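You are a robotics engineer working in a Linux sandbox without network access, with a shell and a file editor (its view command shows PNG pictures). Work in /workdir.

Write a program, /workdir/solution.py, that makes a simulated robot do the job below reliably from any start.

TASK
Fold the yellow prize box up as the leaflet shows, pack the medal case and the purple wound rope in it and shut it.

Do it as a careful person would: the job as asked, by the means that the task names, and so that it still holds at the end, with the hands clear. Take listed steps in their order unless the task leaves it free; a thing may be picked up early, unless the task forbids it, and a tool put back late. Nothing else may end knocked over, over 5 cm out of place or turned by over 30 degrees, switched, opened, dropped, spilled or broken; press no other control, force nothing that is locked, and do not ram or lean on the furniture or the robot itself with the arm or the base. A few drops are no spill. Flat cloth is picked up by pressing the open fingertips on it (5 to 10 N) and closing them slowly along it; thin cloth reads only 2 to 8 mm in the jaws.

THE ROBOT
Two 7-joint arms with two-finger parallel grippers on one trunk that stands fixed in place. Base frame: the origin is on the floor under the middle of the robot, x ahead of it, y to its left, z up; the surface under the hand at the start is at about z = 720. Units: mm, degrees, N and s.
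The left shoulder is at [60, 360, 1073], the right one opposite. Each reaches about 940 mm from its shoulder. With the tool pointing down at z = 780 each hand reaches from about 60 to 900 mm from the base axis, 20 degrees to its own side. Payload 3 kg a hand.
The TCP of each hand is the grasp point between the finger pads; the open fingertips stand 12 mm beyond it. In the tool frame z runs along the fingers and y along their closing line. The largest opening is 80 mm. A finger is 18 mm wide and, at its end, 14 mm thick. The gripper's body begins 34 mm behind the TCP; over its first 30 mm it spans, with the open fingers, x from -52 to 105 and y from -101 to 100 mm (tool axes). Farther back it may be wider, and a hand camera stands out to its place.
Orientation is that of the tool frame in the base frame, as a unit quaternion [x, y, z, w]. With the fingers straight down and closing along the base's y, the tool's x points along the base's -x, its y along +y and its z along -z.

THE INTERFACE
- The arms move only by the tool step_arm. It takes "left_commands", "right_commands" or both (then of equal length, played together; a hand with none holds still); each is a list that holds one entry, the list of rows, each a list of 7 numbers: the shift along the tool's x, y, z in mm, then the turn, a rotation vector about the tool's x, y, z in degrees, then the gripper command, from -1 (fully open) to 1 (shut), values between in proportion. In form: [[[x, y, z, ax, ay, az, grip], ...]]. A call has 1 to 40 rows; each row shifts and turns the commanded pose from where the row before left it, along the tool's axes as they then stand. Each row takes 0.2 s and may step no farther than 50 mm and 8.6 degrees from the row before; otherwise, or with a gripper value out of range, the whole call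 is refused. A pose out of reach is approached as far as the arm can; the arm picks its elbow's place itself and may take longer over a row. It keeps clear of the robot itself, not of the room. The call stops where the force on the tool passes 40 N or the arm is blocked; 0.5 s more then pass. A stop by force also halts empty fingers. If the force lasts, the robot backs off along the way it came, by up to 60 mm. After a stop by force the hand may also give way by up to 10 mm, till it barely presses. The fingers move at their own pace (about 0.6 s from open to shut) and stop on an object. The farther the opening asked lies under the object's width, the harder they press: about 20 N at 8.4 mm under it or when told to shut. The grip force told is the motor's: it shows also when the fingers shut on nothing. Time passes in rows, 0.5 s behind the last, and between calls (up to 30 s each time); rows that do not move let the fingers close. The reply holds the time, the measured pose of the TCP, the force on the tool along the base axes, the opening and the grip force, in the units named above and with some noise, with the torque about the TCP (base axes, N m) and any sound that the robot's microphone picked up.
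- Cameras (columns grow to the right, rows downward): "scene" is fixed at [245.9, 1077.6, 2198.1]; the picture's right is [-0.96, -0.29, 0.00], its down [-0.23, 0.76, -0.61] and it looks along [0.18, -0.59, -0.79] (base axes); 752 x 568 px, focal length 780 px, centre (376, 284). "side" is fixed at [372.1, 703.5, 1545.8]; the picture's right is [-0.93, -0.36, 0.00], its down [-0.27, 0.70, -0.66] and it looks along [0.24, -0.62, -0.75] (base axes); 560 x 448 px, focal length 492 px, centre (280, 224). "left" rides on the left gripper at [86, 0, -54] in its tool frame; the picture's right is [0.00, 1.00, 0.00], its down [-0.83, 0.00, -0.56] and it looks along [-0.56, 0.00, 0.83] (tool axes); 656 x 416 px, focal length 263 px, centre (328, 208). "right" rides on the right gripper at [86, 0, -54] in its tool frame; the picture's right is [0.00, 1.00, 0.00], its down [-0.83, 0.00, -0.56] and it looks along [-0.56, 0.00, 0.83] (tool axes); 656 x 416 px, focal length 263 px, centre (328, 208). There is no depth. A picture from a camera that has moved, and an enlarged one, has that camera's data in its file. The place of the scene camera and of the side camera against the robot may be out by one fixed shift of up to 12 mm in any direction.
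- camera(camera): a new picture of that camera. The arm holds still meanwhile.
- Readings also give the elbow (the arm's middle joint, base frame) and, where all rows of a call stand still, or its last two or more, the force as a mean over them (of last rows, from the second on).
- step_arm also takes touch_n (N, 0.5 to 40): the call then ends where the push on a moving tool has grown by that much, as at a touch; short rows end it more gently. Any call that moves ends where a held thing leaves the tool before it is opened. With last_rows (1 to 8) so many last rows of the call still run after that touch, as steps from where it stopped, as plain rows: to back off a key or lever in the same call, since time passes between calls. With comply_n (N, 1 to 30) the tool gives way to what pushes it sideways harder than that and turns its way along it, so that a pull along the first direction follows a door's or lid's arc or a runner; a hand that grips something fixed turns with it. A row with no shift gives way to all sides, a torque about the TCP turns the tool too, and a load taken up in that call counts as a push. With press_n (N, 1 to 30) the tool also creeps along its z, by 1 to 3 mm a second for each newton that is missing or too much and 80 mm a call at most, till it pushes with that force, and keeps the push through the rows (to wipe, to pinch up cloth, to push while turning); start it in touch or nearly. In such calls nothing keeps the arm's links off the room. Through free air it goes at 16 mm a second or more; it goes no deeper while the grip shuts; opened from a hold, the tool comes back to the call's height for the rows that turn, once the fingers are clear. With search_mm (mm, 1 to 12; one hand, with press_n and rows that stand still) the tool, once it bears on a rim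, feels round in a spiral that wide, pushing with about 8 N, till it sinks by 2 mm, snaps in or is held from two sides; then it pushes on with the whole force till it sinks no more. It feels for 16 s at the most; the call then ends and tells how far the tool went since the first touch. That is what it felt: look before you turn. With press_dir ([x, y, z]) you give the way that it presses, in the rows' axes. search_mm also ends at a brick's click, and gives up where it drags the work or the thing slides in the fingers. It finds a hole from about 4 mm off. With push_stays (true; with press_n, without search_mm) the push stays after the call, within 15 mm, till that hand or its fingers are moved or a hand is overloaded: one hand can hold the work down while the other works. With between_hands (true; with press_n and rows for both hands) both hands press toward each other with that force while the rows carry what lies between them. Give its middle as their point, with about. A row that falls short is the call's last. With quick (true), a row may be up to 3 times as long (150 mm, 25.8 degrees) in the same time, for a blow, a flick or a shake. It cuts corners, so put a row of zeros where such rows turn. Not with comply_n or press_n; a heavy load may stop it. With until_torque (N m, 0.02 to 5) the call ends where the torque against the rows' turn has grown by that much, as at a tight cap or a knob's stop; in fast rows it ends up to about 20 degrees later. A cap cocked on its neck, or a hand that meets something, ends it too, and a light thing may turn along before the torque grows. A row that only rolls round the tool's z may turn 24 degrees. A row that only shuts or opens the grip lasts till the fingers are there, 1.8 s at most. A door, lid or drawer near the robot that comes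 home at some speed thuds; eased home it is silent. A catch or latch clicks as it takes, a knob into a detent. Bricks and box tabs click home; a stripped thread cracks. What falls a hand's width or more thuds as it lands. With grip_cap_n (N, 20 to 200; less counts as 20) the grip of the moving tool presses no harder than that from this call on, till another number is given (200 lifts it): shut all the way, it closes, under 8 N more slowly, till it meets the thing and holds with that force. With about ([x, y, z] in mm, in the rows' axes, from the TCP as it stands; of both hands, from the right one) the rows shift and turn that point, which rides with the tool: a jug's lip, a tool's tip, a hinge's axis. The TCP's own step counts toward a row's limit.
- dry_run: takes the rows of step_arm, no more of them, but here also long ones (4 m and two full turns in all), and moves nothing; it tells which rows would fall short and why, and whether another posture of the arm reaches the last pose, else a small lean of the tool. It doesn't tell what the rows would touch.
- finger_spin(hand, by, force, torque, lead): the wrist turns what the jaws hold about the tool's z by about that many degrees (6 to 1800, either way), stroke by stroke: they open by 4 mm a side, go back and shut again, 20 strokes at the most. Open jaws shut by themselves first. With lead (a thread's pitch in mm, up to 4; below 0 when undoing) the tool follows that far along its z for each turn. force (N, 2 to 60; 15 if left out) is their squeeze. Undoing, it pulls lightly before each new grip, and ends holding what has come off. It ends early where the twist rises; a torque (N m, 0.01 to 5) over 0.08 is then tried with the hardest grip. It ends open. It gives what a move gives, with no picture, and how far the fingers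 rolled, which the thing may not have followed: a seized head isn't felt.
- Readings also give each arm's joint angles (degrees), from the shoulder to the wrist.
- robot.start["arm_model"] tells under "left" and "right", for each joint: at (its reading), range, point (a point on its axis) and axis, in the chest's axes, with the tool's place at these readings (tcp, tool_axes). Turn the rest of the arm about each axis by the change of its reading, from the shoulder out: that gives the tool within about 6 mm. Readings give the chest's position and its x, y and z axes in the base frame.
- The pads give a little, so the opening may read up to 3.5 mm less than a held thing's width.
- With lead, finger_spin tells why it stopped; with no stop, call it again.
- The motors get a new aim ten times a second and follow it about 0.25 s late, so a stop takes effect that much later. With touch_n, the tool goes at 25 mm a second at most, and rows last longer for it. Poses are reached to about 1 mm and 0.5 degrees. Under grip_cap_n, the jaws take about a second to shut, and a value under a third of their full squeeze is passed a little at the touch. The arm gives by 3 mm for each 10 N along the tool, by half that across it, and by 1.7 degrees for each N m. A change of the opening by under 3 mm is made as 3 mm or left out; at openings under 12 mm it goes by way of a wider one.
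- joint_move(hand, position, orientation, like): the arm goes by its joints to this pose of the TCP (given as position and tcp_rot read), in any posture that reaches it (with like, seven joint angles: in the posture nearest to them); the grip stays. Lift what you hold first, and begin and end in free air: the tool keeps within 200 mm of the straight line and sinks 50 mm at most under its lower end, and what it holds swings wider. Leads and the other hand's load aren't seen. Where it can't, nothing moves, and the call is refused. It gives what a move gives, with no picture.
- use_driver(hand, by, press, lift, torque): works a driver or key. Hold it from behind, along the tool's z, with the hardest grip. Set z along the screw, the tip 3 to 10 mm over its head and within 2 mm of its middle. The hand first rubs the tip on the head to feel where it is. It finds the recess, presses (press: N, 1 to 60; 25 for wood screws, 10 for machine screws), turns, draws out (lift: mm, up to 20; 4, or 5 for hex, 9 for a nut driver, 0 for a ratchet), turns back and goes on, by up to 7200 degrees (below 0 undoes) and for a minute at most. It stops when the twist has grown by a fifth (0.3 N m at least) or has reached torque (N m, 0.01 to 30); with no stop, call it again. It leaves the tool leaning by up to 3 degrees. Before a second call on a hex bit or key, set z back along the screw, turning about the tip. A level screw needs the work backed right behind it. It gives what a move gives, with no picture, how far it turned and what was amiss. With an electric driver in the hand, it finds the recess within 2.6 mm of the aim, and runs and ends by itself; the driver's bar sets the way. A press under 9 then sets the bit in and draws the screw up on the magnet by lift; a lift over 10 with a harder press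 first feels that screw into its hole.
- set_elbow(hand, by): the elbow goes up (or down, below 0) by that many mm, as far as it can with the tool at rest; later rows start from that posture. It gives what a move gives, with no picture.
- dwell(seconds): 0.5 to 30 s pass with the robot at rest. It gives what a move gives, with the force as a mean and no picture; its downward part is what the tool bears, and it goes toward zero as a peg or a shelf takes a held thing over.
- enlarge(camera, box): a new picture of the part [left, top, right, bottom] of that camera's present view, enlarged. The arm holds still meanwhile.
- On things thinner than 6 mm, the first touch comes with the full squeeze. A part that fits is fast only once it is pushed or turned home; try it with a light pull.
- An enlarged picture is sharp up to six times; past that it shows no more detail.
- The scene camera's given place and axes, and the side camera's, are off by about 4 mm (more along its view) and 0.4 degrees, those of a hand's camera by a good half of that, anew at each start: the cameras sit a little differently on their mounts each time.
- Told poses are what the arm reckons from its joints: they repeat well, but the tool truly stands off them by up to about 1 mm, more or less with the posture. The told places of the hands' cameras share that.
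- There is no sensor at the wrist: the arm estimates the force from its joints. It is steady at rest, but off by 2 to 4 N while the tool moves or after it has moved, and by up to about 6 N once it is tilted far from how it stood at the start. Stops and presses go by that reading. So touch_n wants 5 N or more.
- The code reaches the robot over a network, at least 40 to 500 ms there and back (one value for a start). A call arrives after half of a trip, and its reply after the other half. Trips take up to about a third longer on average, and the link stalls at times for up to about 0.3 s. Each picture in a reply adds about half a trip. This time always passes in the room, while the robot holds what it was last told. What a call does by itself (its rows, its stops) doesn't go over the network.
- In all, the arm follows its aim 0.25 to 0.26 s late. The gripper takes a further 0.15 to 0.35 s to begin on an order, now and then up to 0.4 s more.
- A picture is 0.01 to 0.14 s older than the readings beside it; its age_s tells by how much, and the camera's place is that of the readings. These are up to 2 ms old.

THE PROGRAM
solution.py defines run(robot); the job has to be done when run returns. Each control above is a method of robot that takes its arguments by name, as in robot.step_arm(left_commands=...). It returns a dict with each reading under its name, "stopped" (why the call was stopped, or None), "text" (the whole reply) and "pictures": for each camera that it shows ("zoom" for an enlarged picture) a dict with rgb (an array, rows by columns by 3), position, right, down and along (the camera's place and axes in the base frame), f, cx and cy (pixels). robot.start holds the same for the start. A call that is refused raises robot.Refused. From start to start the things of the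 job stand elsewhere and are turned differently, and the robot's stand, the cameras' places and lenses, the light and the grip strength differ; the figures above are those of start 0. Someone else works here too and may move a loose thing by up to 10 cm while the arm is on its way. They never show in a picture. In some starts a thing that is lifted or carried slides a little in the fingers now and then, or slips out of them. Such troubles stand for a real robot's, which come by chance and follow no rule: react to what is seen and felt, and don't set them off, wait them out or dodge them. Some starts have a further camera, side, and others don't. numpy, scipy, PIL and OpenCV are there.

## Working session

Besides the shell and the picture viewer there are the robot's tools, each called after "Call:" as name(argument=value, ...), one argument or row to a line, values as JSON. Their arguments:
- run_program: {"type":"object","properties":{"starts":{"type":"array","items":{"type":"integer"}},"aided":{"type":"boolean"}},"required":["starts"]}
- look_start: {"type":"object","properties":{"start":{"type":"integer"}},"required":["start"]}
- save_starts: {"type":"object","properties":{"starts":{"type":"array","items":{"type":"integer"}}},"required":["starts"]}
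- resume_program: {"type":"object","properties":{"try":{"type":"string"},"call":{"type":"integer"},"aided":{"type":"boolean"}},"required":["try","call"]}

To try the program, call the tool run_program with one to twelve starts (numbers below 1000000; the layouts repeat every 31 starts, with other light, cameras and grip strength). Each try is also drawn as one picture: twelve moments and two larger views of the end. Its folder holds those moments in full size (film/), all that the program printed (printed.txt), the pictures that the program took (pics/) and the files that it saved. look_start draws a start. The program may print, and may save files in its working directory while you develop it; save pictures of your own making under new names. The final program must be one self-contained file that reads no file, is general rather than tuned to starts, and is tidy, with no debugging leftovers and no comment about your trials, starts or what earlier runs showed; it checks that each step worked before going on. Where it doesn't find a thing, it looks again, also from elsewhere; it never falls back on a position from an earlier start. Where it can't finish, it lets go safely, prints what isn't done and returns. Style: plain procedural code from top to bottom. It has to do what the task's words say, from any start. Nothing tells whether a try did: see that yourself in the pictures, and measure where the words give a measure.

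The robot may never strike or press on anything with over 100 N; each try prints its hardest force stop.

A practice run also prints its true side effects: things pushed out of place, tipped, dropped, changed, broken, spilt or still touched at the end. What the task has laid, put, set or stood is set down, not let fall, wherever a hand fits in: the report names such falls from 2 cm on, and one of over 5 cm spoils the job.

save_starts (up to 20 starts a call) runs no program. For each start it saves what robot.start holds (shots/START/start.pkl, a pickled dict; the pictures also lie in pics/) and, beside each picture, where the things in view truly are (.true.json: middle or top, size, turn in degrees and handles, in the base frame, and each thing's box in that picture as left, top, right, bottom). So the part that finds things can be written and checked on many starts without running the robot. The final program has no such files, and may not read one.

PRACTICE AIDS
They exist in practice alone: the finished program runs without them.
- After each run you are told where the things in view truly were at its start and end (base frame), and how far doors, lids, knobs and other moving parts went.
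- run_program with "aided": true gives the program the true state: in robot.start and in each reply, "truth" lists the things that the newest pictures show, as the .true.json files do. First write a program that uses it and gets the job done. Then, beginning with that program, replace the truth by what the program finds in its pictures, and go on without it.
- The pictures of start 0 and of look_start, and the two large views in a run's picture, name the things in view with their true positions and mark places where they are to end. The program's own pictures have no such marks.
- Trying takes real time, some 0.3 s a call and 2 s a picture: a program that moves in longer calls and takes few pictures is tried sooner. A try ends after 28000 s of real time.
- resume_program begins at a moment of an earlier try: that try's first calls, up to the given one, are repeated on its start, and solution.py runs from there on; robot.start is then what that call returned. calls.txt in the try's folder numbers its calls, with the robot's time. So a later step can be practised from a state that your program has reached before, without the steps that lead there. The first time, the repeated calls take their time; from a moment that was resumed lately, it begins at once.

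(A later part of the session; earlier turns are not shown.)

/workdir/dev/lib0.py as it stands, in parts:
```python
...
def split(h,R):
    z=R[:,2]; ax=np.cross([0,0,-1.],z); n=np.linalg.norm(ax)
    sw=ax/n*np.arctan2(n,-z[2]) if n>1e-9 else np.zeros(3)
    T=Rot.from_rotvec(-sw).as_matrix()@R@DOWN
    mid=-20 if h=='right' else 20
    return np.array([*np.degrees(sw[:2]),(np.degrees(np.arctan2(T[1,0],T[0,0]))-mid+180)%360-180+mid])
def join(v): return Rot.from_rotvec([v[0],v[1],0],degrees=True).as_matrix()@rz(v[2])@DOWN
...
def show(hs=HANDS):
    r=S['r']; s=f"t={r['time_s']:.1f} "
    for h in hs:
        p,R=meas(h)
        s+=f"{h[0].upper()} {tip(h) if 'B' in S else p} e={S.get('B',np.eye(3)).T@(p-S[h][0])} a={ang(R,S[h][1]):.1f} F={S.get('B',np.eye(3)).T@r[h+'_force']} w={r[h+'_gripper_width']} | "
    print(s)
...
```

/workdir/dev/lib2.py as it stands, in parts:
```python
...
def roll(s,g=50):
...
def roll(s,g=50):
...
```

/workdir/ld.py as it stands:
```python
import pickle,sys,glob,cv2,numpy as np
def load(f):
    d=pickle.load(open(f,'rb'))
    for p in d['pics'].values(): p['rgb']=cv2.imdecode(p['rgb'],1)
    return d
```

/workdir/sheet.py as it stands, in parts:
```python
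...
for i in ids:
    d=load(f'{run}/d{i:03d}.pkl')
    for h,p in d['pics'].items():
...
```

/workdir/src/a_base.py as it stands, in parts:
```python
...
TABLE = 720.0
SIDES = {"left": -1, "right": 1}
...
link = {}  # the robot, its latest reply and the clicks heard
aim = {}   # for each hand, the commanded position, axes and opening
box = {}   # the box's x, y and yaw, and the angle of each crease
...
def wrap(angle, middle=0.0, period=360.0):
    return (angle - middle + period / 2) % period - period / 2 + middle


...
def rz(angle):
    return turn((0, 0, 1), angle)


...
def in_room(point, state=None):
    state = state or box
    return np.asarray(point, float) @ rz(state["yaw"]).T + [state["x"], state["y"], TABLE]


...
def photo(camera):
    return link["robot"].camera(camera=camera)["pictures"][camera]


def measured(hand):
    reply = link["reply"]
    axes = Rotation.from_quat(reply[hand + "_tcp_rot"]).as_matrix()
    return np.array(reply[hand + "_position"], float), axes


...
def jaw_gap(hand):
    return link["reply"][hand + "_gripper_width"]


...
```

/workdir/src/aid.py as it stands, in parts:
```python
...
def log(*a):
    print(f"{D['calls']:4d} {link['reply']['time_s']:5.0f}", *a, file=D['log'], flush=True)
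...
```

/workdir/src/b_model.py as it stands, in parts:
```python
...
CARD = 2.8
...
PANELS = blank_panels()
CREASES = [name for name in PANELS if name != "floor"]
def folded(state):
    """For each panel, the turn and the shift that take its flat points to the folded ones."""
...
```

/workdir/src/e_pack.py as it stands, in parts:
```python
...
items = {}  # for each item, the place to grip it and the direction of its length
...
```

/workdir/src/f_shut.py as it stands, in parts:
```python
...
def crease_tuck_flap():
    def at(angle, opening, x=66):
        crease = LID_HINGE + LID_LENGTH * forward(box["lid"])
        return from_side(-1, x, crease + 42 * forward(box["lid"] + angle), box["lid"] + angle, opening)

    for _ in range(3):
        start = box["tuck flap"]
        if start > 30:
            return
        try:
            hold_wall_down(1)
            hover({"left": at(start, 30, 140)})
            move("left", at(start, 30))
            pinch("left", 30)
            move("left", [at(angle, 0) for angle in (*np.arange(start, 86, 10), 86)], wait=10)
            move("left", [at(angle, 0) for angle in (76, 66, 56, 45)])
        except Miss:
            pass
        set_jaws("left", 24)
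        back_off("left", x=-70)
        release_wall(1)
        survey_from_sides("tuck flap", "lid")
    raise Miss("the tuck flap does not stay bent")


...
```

View /tmp/s1.png

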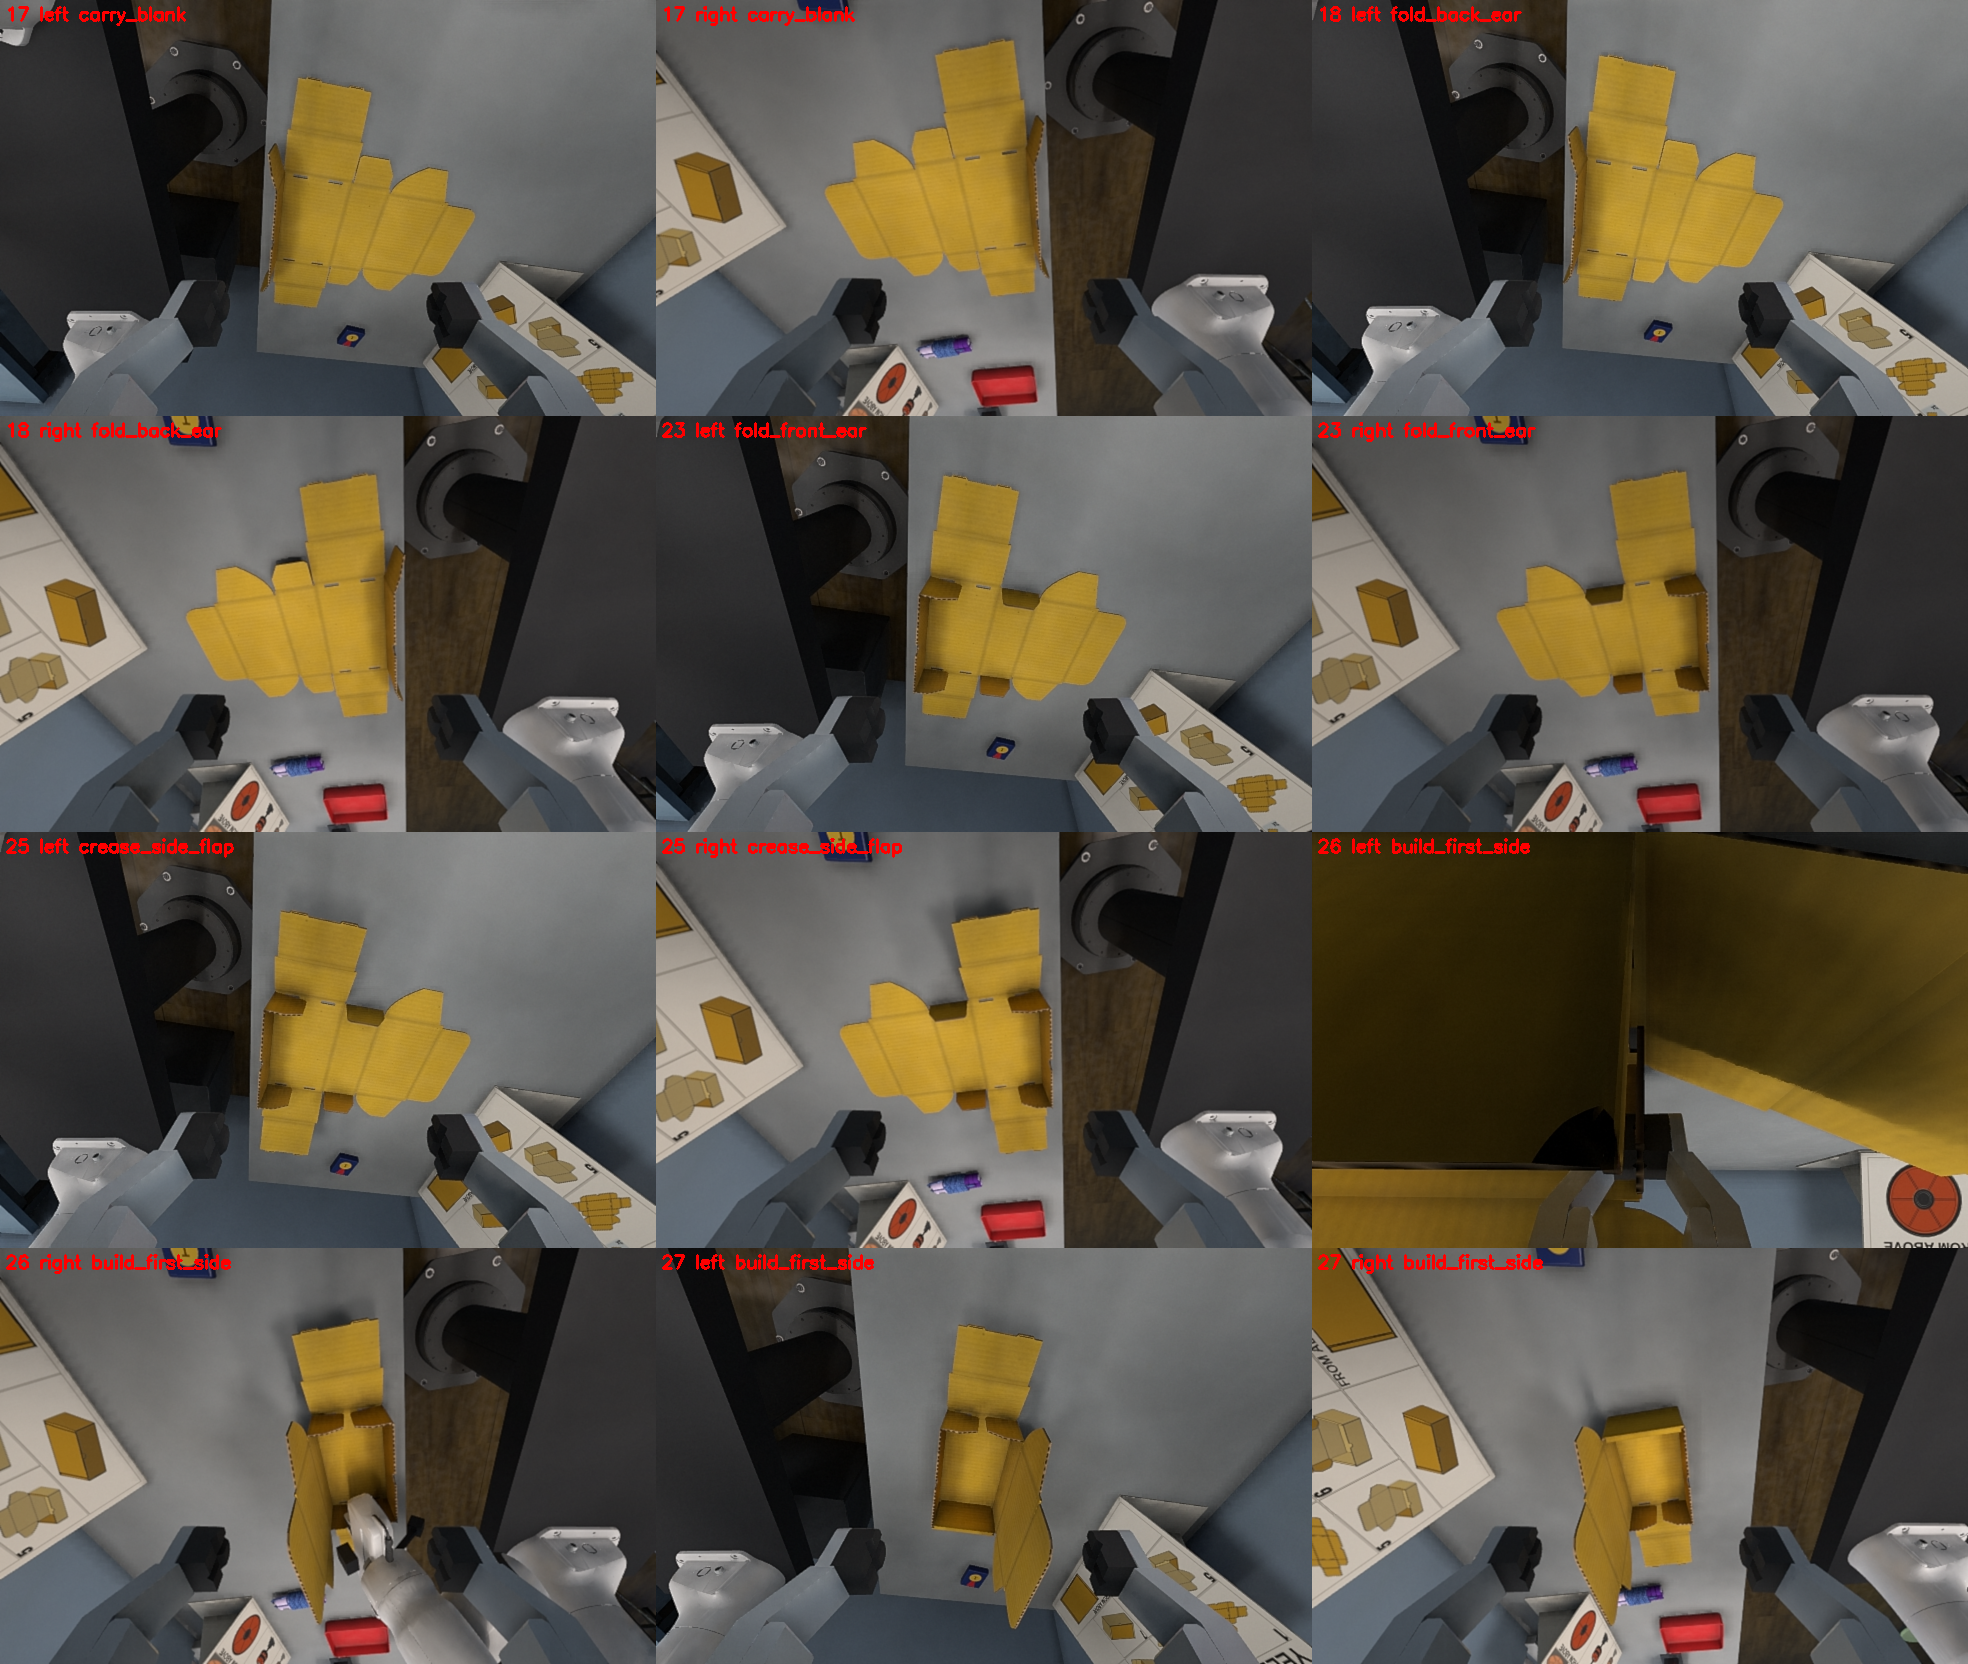

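View /tmp/s2.png

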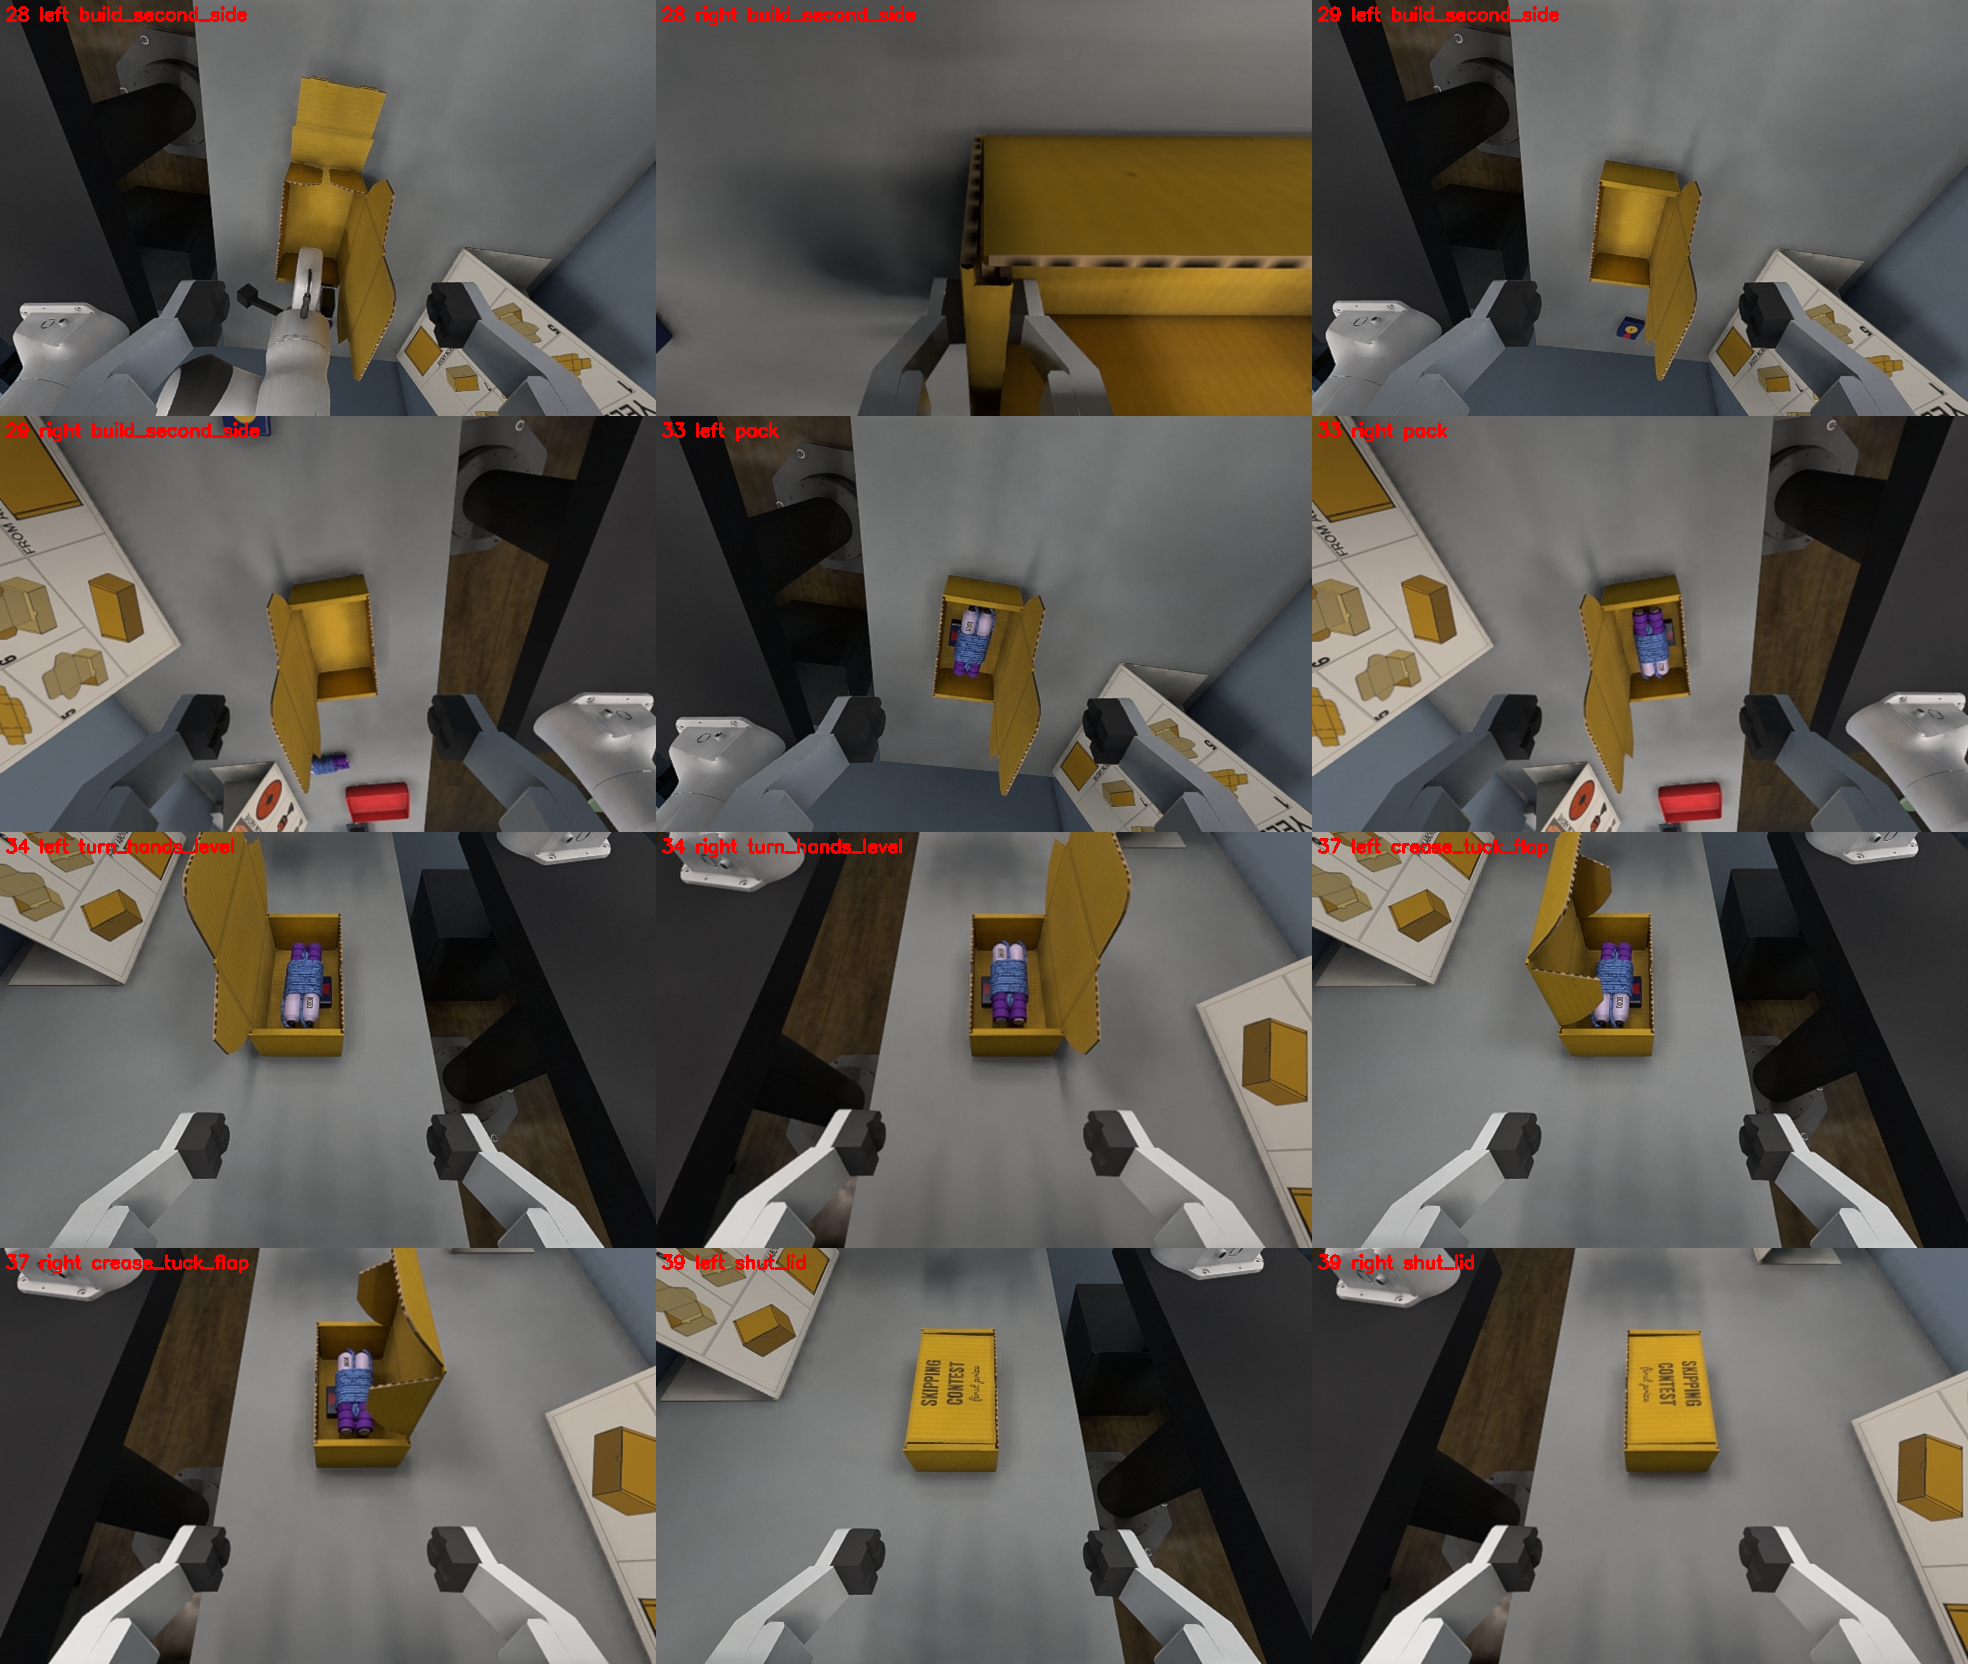

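```bash
cd /workdir && cp src/c_vision.py /tmp/c_old.py && cat > src/c_vision.py <<'E'
# ---------------------------------------------------------------- pictures

POSE = ("x", "y", "yaw")
mounts = {hand: np.zeros(6) for hand in SIDES}  # the shift and turn of each camera off its told place


def project(view, points):
    """The pixels at which points of the room show."""
    seen = (points - view["position"]) @ view["axes"].T - mounts[view["hand"]][:3]
    seen = seen + np.cross(np.radians(mounts[view["hand"]][3:]), seen)
    return seen[:, :2] / np.maximum(seen[:, 2:], 5) * view["f"] + view["centre"]


def on_level(view, pixels, height):
    """The places, that high over the table, which show at these pixels."""
    rays = np.c_[(pixels - view["centre"]) / view["f"], np.ones(len(pixels))]
    rays = (rays - np.cross(np.radians(mounts[view["hand"]][3:]), rays)) @ view["axes"]
    eye = view["position"] + mounts[view["hand"]][:3] @ view["axes"]
    return eye[:2] + rays[:, :2] * (TABLE + height - eye[2]) / np.minimum(rays[:, 2:], -0.05)


def sample(image, pixels):
    pixels = pixels.astype(np.float32)
    return cv2.remap(image, pixels[..., 0], pixels[..., 1], cv2.INTER_LINEAR)


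def fill(image, pixels, value):
    cv2.fillConvexPoly(image, cv2.convexHull(np.round(pixels * 16).astype(np.int32)), value, shift=4)


def unhidden(view):
    """The part of a picture that no hand hides."""
    clear = np.zeros(view["rgb"].shape[:2], np.float32)
    clear[2:-2, 2:-2] = 1
    for hand in SIDES:
        position, axes = measured(hand)
        gap = jaw_gap(hand) / 2
        parts = [[(x, s * (gap + y), z) for x in (-11, 11) for y, z in ((-2, 14), (-2, -7), (17, 14), (30, -22),
                                                                         (30, -40), (6, -40))] for s in (-1, 1)]
        if hand != view["hand"]:
            parts += [[(x, y, z) for x in (-35, 35) for y in (-105, 105) for z in (-30, -150)],
                      [(x, y, z) for x in (-60, 115) for y in (-30, 30) for z in (-40, -100)],
                      [(x, y, z) for x in (-55, 55) for y in (-55, 55) for z in (-110, -270)]]
        for part in parts:
            points = position + np.array(part) @ axes.T
            if ((points - view["position"]) @ view["axes"][2]).min() > 10:
                fill(clear, project(view, points), 0)
    return clear


def look(hand):
    """A picture from that hand's camera, balanced so that the table is grey, and sorted by colour."""
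    picture = photo(hand)
    rgb = picture["rgb"].astype(np.float32)
    grey = rgb[(np.ptp(rgb, axis=2) < 0.22 * rgb.max(2)) & (rgb.max(2) > 60)]
    if len(grey) > 5000:
        rgb *= np.median(grey[:, 1:2] / grey, axis=0)
    red, green, blue = rgb.transpose(2, 0, 1)
    view = {"hand": hand, "rgb": rgb, "position": np.array(picture["position"], float), "f": picture["f"],
            "axes": np.array([picture[name] for name in ("right", "down", "along")], float),
            "centre": np.array([picture["cx"], picture["cy"]]) - 0.5}
    view["clear"] = unhidden(view)
    view["chroma"] = np.maximum(np.minimum(red, green) - blue, 0)
    view["yellow"] = np.clip((view["chroma"] / (rgb.max(2) + 8) - 0.3) / 0.14, 0, 1)
    view["bluish"] = (blue - green) / (rgb.max(2) + 15)
    neutral = cv2.dilate((view["bluish"] > 0.2).astype(np.uint8), np.ones((3, 3), np.uint8))
    view["votes"] = ((2 * view["yellow"] - 1) * view["clear"] * (1 - neutral))[::2, ::2].ravel()
    view["weight"] = np.maximum(view["votes"], 0)
    view["shade"] = view["weight"] * np.log(red + green + 10)[::2, ::2].ravel()
    return view


# ---------------------------------------------------------------- finding the box

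def faces(view, state):
    """From far to near, each panel's name and its outline, on the face turned to the camera."""
    eye = (view["position"] - in_room((0, 0, 0), state)) @ rz(state["yaw"])
    found = []
    for name, (axes, shift) in folded(state).items():
        top = (eye - shift) @ axes[:, 2] > CARD / 2
        flat = np.c_[PANELS[name][3], np.full(len(PANELS[name][3]), CARD * top)]
        corners = flat @ axes.T + shift
        found.append((-np.linalg.norm(corners.mean(0) - eye), name, flat, corners))
    found.sort(key=lambda face: face[0])
    pixels = project(view, in_room(np.vstack([face[3] for face in found]), state))
    outlines = np.split(pixels, np.cumsum([len(face[3]) for face in found])[:-1])
    return [(name, flat, outline) for (_, name, flat, _), outline in zip(found, outlines)]


def drawn(view, state, step=1):
    """The box as the camera would see it: each pixel holds the number of its panel, or 0."""
    image = np.zeros(view["clear"][::step, ::step].shape, np.uint8)
    for number, (_, _, outline) in enumerate(faces(view, state), 1):
        fill(image, outline / step, number)
    return image


def likeness(views, state):
    """How well a state covers the yellow in the pictures, with an even shade on each panel."""
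    total = 0
    for view in views:
        panel = drawn(view, state, 2).ravel()
        inside = np.flatnonzero(panel)
        weight, shade = (np.bincount(panel[inside], view[name][inside]) for name in ("weight", "shade"))
        spread = (view["shade"][inside] ** 2 / (view["weight"][inside] + 1e-6)).sum()
        spread -= (shade ** 2 / (weight + 1e-6)).sum()
        total += view["votes"][inside].sum() - 2 * spread
    return total


def climb(views, state, steps):
    """Change the named parts of a state by these steps, then by finer ones, while it gets more alike."""
    best = likeness(views, state)
    for scale in (1, 0.5, 0.25):
        better = True
        while better:
            better = False
            for name, step in steps.items():
                for sign in (-1, 1):
                    trial = {**state, name: state[name] + sign * step * scale}
                    score = likeness(views, trial)
                    if score > best + 1:
                        state, best, better = trial, score, True
    return state


def sweep_creases(views, state, creases):
    for name in creases:
        least = -30 if "ear" in name or "lid" in name or name == "tuck flap" else 0
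        trials = [state] + [{**state, name: float(angle)} for angle in range(least, 126, 5)]
        state = max(trials, key=lambda trial: likeness(views, trial) - 0.05 * abs(trial[name] - state[name]))
    return state


def search_table(views, state):
    """Try the box at every yaw over the largest patch of yellow."""
    def middle(view, mask):
        return on_level(view, np.argwhere(mask * view["clear"])[::5, ::-1], 0).mean(0)

    patches = []
    for view in views:
        count, patch, sizes, _ = cv2.connectedComponentsWithStats((view["yellow"] > 0.5).astype(np.uint8))
        if count > 1:
            patches.append((sizes[1:, 4].max(), view, patch == 1 + sizes[1:, 4].argmax()))
    if not patches:
        return state
    _, view, patch = max(patches, key=lambda entry: entry[0])
    target = middle(view, patch)
    trials = []
    for yaw in range(-180, 180, 10):
        trial = {**state, "x": target[0], "y": target[1], "yaw": float(yaw)}
        for _ in range(2):
            mask = drawn(view, trial) > 0
            if (mask * view["clear"]).any():
                trial["x"], trial["y"] = np.array([trial["x"], trial["y"]]) + target - middle(view, mask)
        trials.append(trial)
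    trials.sort(key=lambda trial: -likeness(views, trial))
    trials = [climb(views, trial, {"x": 10, "y": 10, "yaw": 5}) for trial in trials[:3]]
    return max(trials, key=lambda trial: likeness(views, trial))


def match_edges(view, state, reach):
    """Look for the yellow's rim across the box's outline.

    Returns, for each panel, points of its outline with the pixels found and their normals, and
    how many points were looked for.
    """
    panel = drawn(view, state).astype(np.float32)
    clear = cv2.erode(view["clear"], np.ones((2 * reach + 3,) * 2, np.uint8))
    offsets = np.arange(-reach - 1, reach + 1.1, 0.5)
    matches, wanted = {}, 0
    for number, (name, flat, outline) in enumerate(faces(view, state), 1):
        way, flat_way = np.roll(outline, -1, 0) - outline, np.roll(flat, -1, 0) - flat
        lengths = np.linalg.norm(way, axis=1)
        places = [(k, part) for k, length in enumerate(lengths) for part in np.arange(3, length - 2, 3) / length]
        if not places:
            continue
        edge, part = np.array([k for k, _ in places]), np.array([[part] for _, part in places])
        pixels, points = outline[edge] + part * way[edge], flat[edge] + part * flat_way[edge]
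        normals = way[edge, ::-1] * [1, -1] / lengths[edge, None]
        normals *= np.sign(((pixels - outline.mean(0)) * normals).sum(1, keepdims=True))
        across = pixels[:, None] + normals[:, None] * offsets[:, None]
        panels = sample(panel, across)
        rim = ((panels[:, offsets >= 2] == 0).all(1) & (panels[:, offsets == -1.5] == number).all(1)
               & (sample(clear, pixels[None])[0] == 1))
        chroma = sample(view["chroma"], across)
        drop = np.maximum(chroma[:, :-4] - chroma[:, 4:], 0) * (1 - sample(view["yellow"], across + 2.5 * normals[:, None])[:, 2:-2])
        near = np.abs(offsets[2:-2] - offsets[2:-2][drop.argmax(1)][:, None]) <= 1.5
        drop = np.maximum(chroma[:, :-4] - chroma[:, 4:], 0) ** 2 * near
        found = pixels + normals * ((drop @ offsets[2:-2]) / (drop.sum(1) + 1e-6))[:, None]
        good = rim & (drop.max(1) > 10 ** 2)
        wanted += rim.sum()
        if good.any():
            matches[name] = (points[good], found[good], normals[good])
    return matches, wanted


def edge_errors(views, matches, state):
    places = folded(state)
    errors = [np.zeros(0)]
    for view, found in zip(views, matches):
        if found:
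            points = np.vstack([flat @ places[name][0].T + places[name][1] for name, (flat, _, _) in found.items()])
            pixels, normals = (np.vstack([match[k] for match in found.values()]) for k in (1, 2))
            errors.append(((project(view, in_room(points, state)) - pixels) * normals).sum(1))
    return np.concatenate(errors)


def fit_outline(views, state, slack, with_mounts=False):
    """Fit the state's parts, each within about its slack, to the box's outline in the pictures.

    Returns the state and the share of the outline that lies where it says.
    """
    start = np.array([state[name] for name in slack])
    spread = np.r_[list(slack.values()), ([2.5] * 3 + [0.25] * 3) * 2 * with_mounts]
    change = np.zeros(len(spread))

    def changed(change):
        for hand, mount in zip(SIDES, (change * spread)[len(slack):].reshape(-1, 6)):
            mounts[hand] = mount
        return {**state, **dict(zip(slack, start + (change * spread)[:len(slack)]))}

    for reach in (6, 4, 3):
        matches, wanted = zip(*(match_edges(view, changed(change), reach) for view in views))

        def errors(change):
            off = edge_errors(views, matches, changed(change))
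            return np.r_[0.25 * reach * np.arctan(off / (0.3 * reach)), change]

        change = least_squares(errors, change, method="lm", xtol=1e-4, ftol=1e-4).x
    state = changed(change)
    return state, (np.abs(edge_errors(views, matches, state)) < 1.5).sum() / max(sum(wanted), 60)


def fit_box(views, state, creases):
    pose = {"x": 8, "y": 8, "yaw": 4}
    state = sweep_creases(views, climb(views, state, pose), creases)
    if creases:
        state = climb(views, sweep_creases(views, climb(views, state, pose), creases), dict.fromkeys(creases, 4))
    slack = {name: 3.0 if name in creases else 0.7 for name in CREASES if name in creases or state[name] > 10}
    return fit_outline(views, state, {"x": 20, "y": 20, "yaw": 10, **slack})
E
cat >> src/c_vision.py < /tmp/c_old.py
cat > vt.py <<'E'
import sys,glob,time,cv2,numpy as np
from ld import load
np.set_printoptions(precision=2,suppress=True,linewidth=200)
G={}
exec(''.join(open(f).read() for f in sorted(glob.glob('src/[a-g]_*.py'))),G)
globals().update({k:v for k,v in G.items() if not k.startswith('__')})
def views_of(d,hands=None):
    link['reply']=d['reply']; G['photo']=lambda h:d['pics'][h]
    return [look(h) for h in (hands or d.get('hands') or d['pics'])]
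def short(k): return ''.join(w[0] for w in k.split()) + ('g' if 'wing' in k else '')
def diff(A,T,creases=()):
    return f"d=({A['x']-T['x']:5.1f},{A['y']-T['y']:5.1f},{wrap(A['yaw']-T['yaw']):5.2f}) "+' '.join(f"{short(k)}{A[k]:.0f}/{T[k]:.0f}" for k in CREASES if abs(A[k]-T[k])>3 or k in creases)
def overlay(v,st,z=3):
    im=np.clip(v['rgb'][:,:,::-1]*(0.6+0.4*v['clear'][...,None]),0,255).astype('u1'); F=faces(v,st)
    P=np.vstack([f[2] for f in F]); lo=np.maximum(P.min(0)-15,0).astype(int); hi=np.minimum(P.max(0)+15,[656,416]).astype(int)
    im=cv2.resize(im[lo[1]:hi[1],lo[0]:hi[0]],None,fx=z,fy=z,interpolation=cv2.INTER_CUBIC)
    for n,f,o in F: cv2.polylines(im,[np.round(((o-lo+.5)*z-.5)*16).astype('i4')],True,(255,0,0),1,cv2.LINE_AA,4)
    m,w=match_edges(v,st,3)
    for p,q,n in m.values():
        for a in q: cv2.circle(im,tuple(np.round((a-lo+.5)*z-.5).astype(int)),1,(0,0,255),-1)
    return im
def save(ims,f='/tmp/o.png',n=2):
    H=max(i.shape[0] for i in ims);W=max(i.shape[1] for i in ims)
    ims=[cv2.copyMakeBorder(i,0,H-i.shape[0],0,W-i.shape[1],0) for i in ims]
    while len(ims)%n: ims.append(ims[0]*0)
    cv2.imwrite(f,np.vstack([np.hstack(ims[i:i+n]) for i in range(0,len(ims),n)]))
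E
cat > v1.py <<'E'
from vt import *
run='runs/094_start18'
D=[load(f'{run}/d{i:03d}.pkl') for i in (1,2,3)]
V=[v for d in D for v in views_of(d)]
T=D[0]['true']; st={**T,'x':500,'y':0,'yaw':0}
t=time.time(); st=search_table(V[:2],st); print(diff(st,T),time.time()-t)
s2,q=fit_box(V[:2],st,()); print(diff(s2,T),q,time.time()-t)
s3,q=fit_outline(V,s2,{'x':20,'y':20,'yaw':10},True); print(diff(s3,T),q,time.time()-t,mounts)
for v in V:
    s,q=fit_outline([v],s3,{'x':20,'y':20,'yaw':10}); e=edge_errors([v],[match_edges(v,s3,3)[0]],s3); print(diff(s,T),q,len(e),np.median(e),np.median(abs(e)))
save([overlay(V[2],s3),overlay(V[3],s3)])
E
python3 v1.py
```

```text
d=(  1.1,  0.9, 0.01)  0.5755913257598877
d=(  0.8, -0.6,-0.33)  0.8529411764705882 0.7507894039154053
d=(  0.5,  0.5,-0.17)  0.9451505016722408 1.053922176361084 {'left': array([ 0.65,  2.77,  0.58, -0.31,  0.28, -0.04]), 'right': array([-0.21,  1.79,  1.57, -0.04, -0.05, -0.05])}
d=(  0.7,  0.6,-0.21)  0.9465020576131687 240 0.10318762046118019 0.27874241713738884
d=(  0.8, -0.1,-0.14)  0.944206008583691 232 0.11770446170080082 0.3544920446362944
d=(  0.3,  0.9,-0.20)  0.9537037037037037 324 0.1154915307764523 0.4471417662030221
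d=(  0.1,  0.2,-0.09)  0.9423728813559322 294 0.07235645591514342 0.372472354035484
d=(  0.7,  0.5,-0.18)  0.949238578680203 196 0.11073387443168052 0.17838960780681254
d=(  0.6, -0.4,-0.19)  0.94 199 -0.01061203262624904 0.18097222260198956
```

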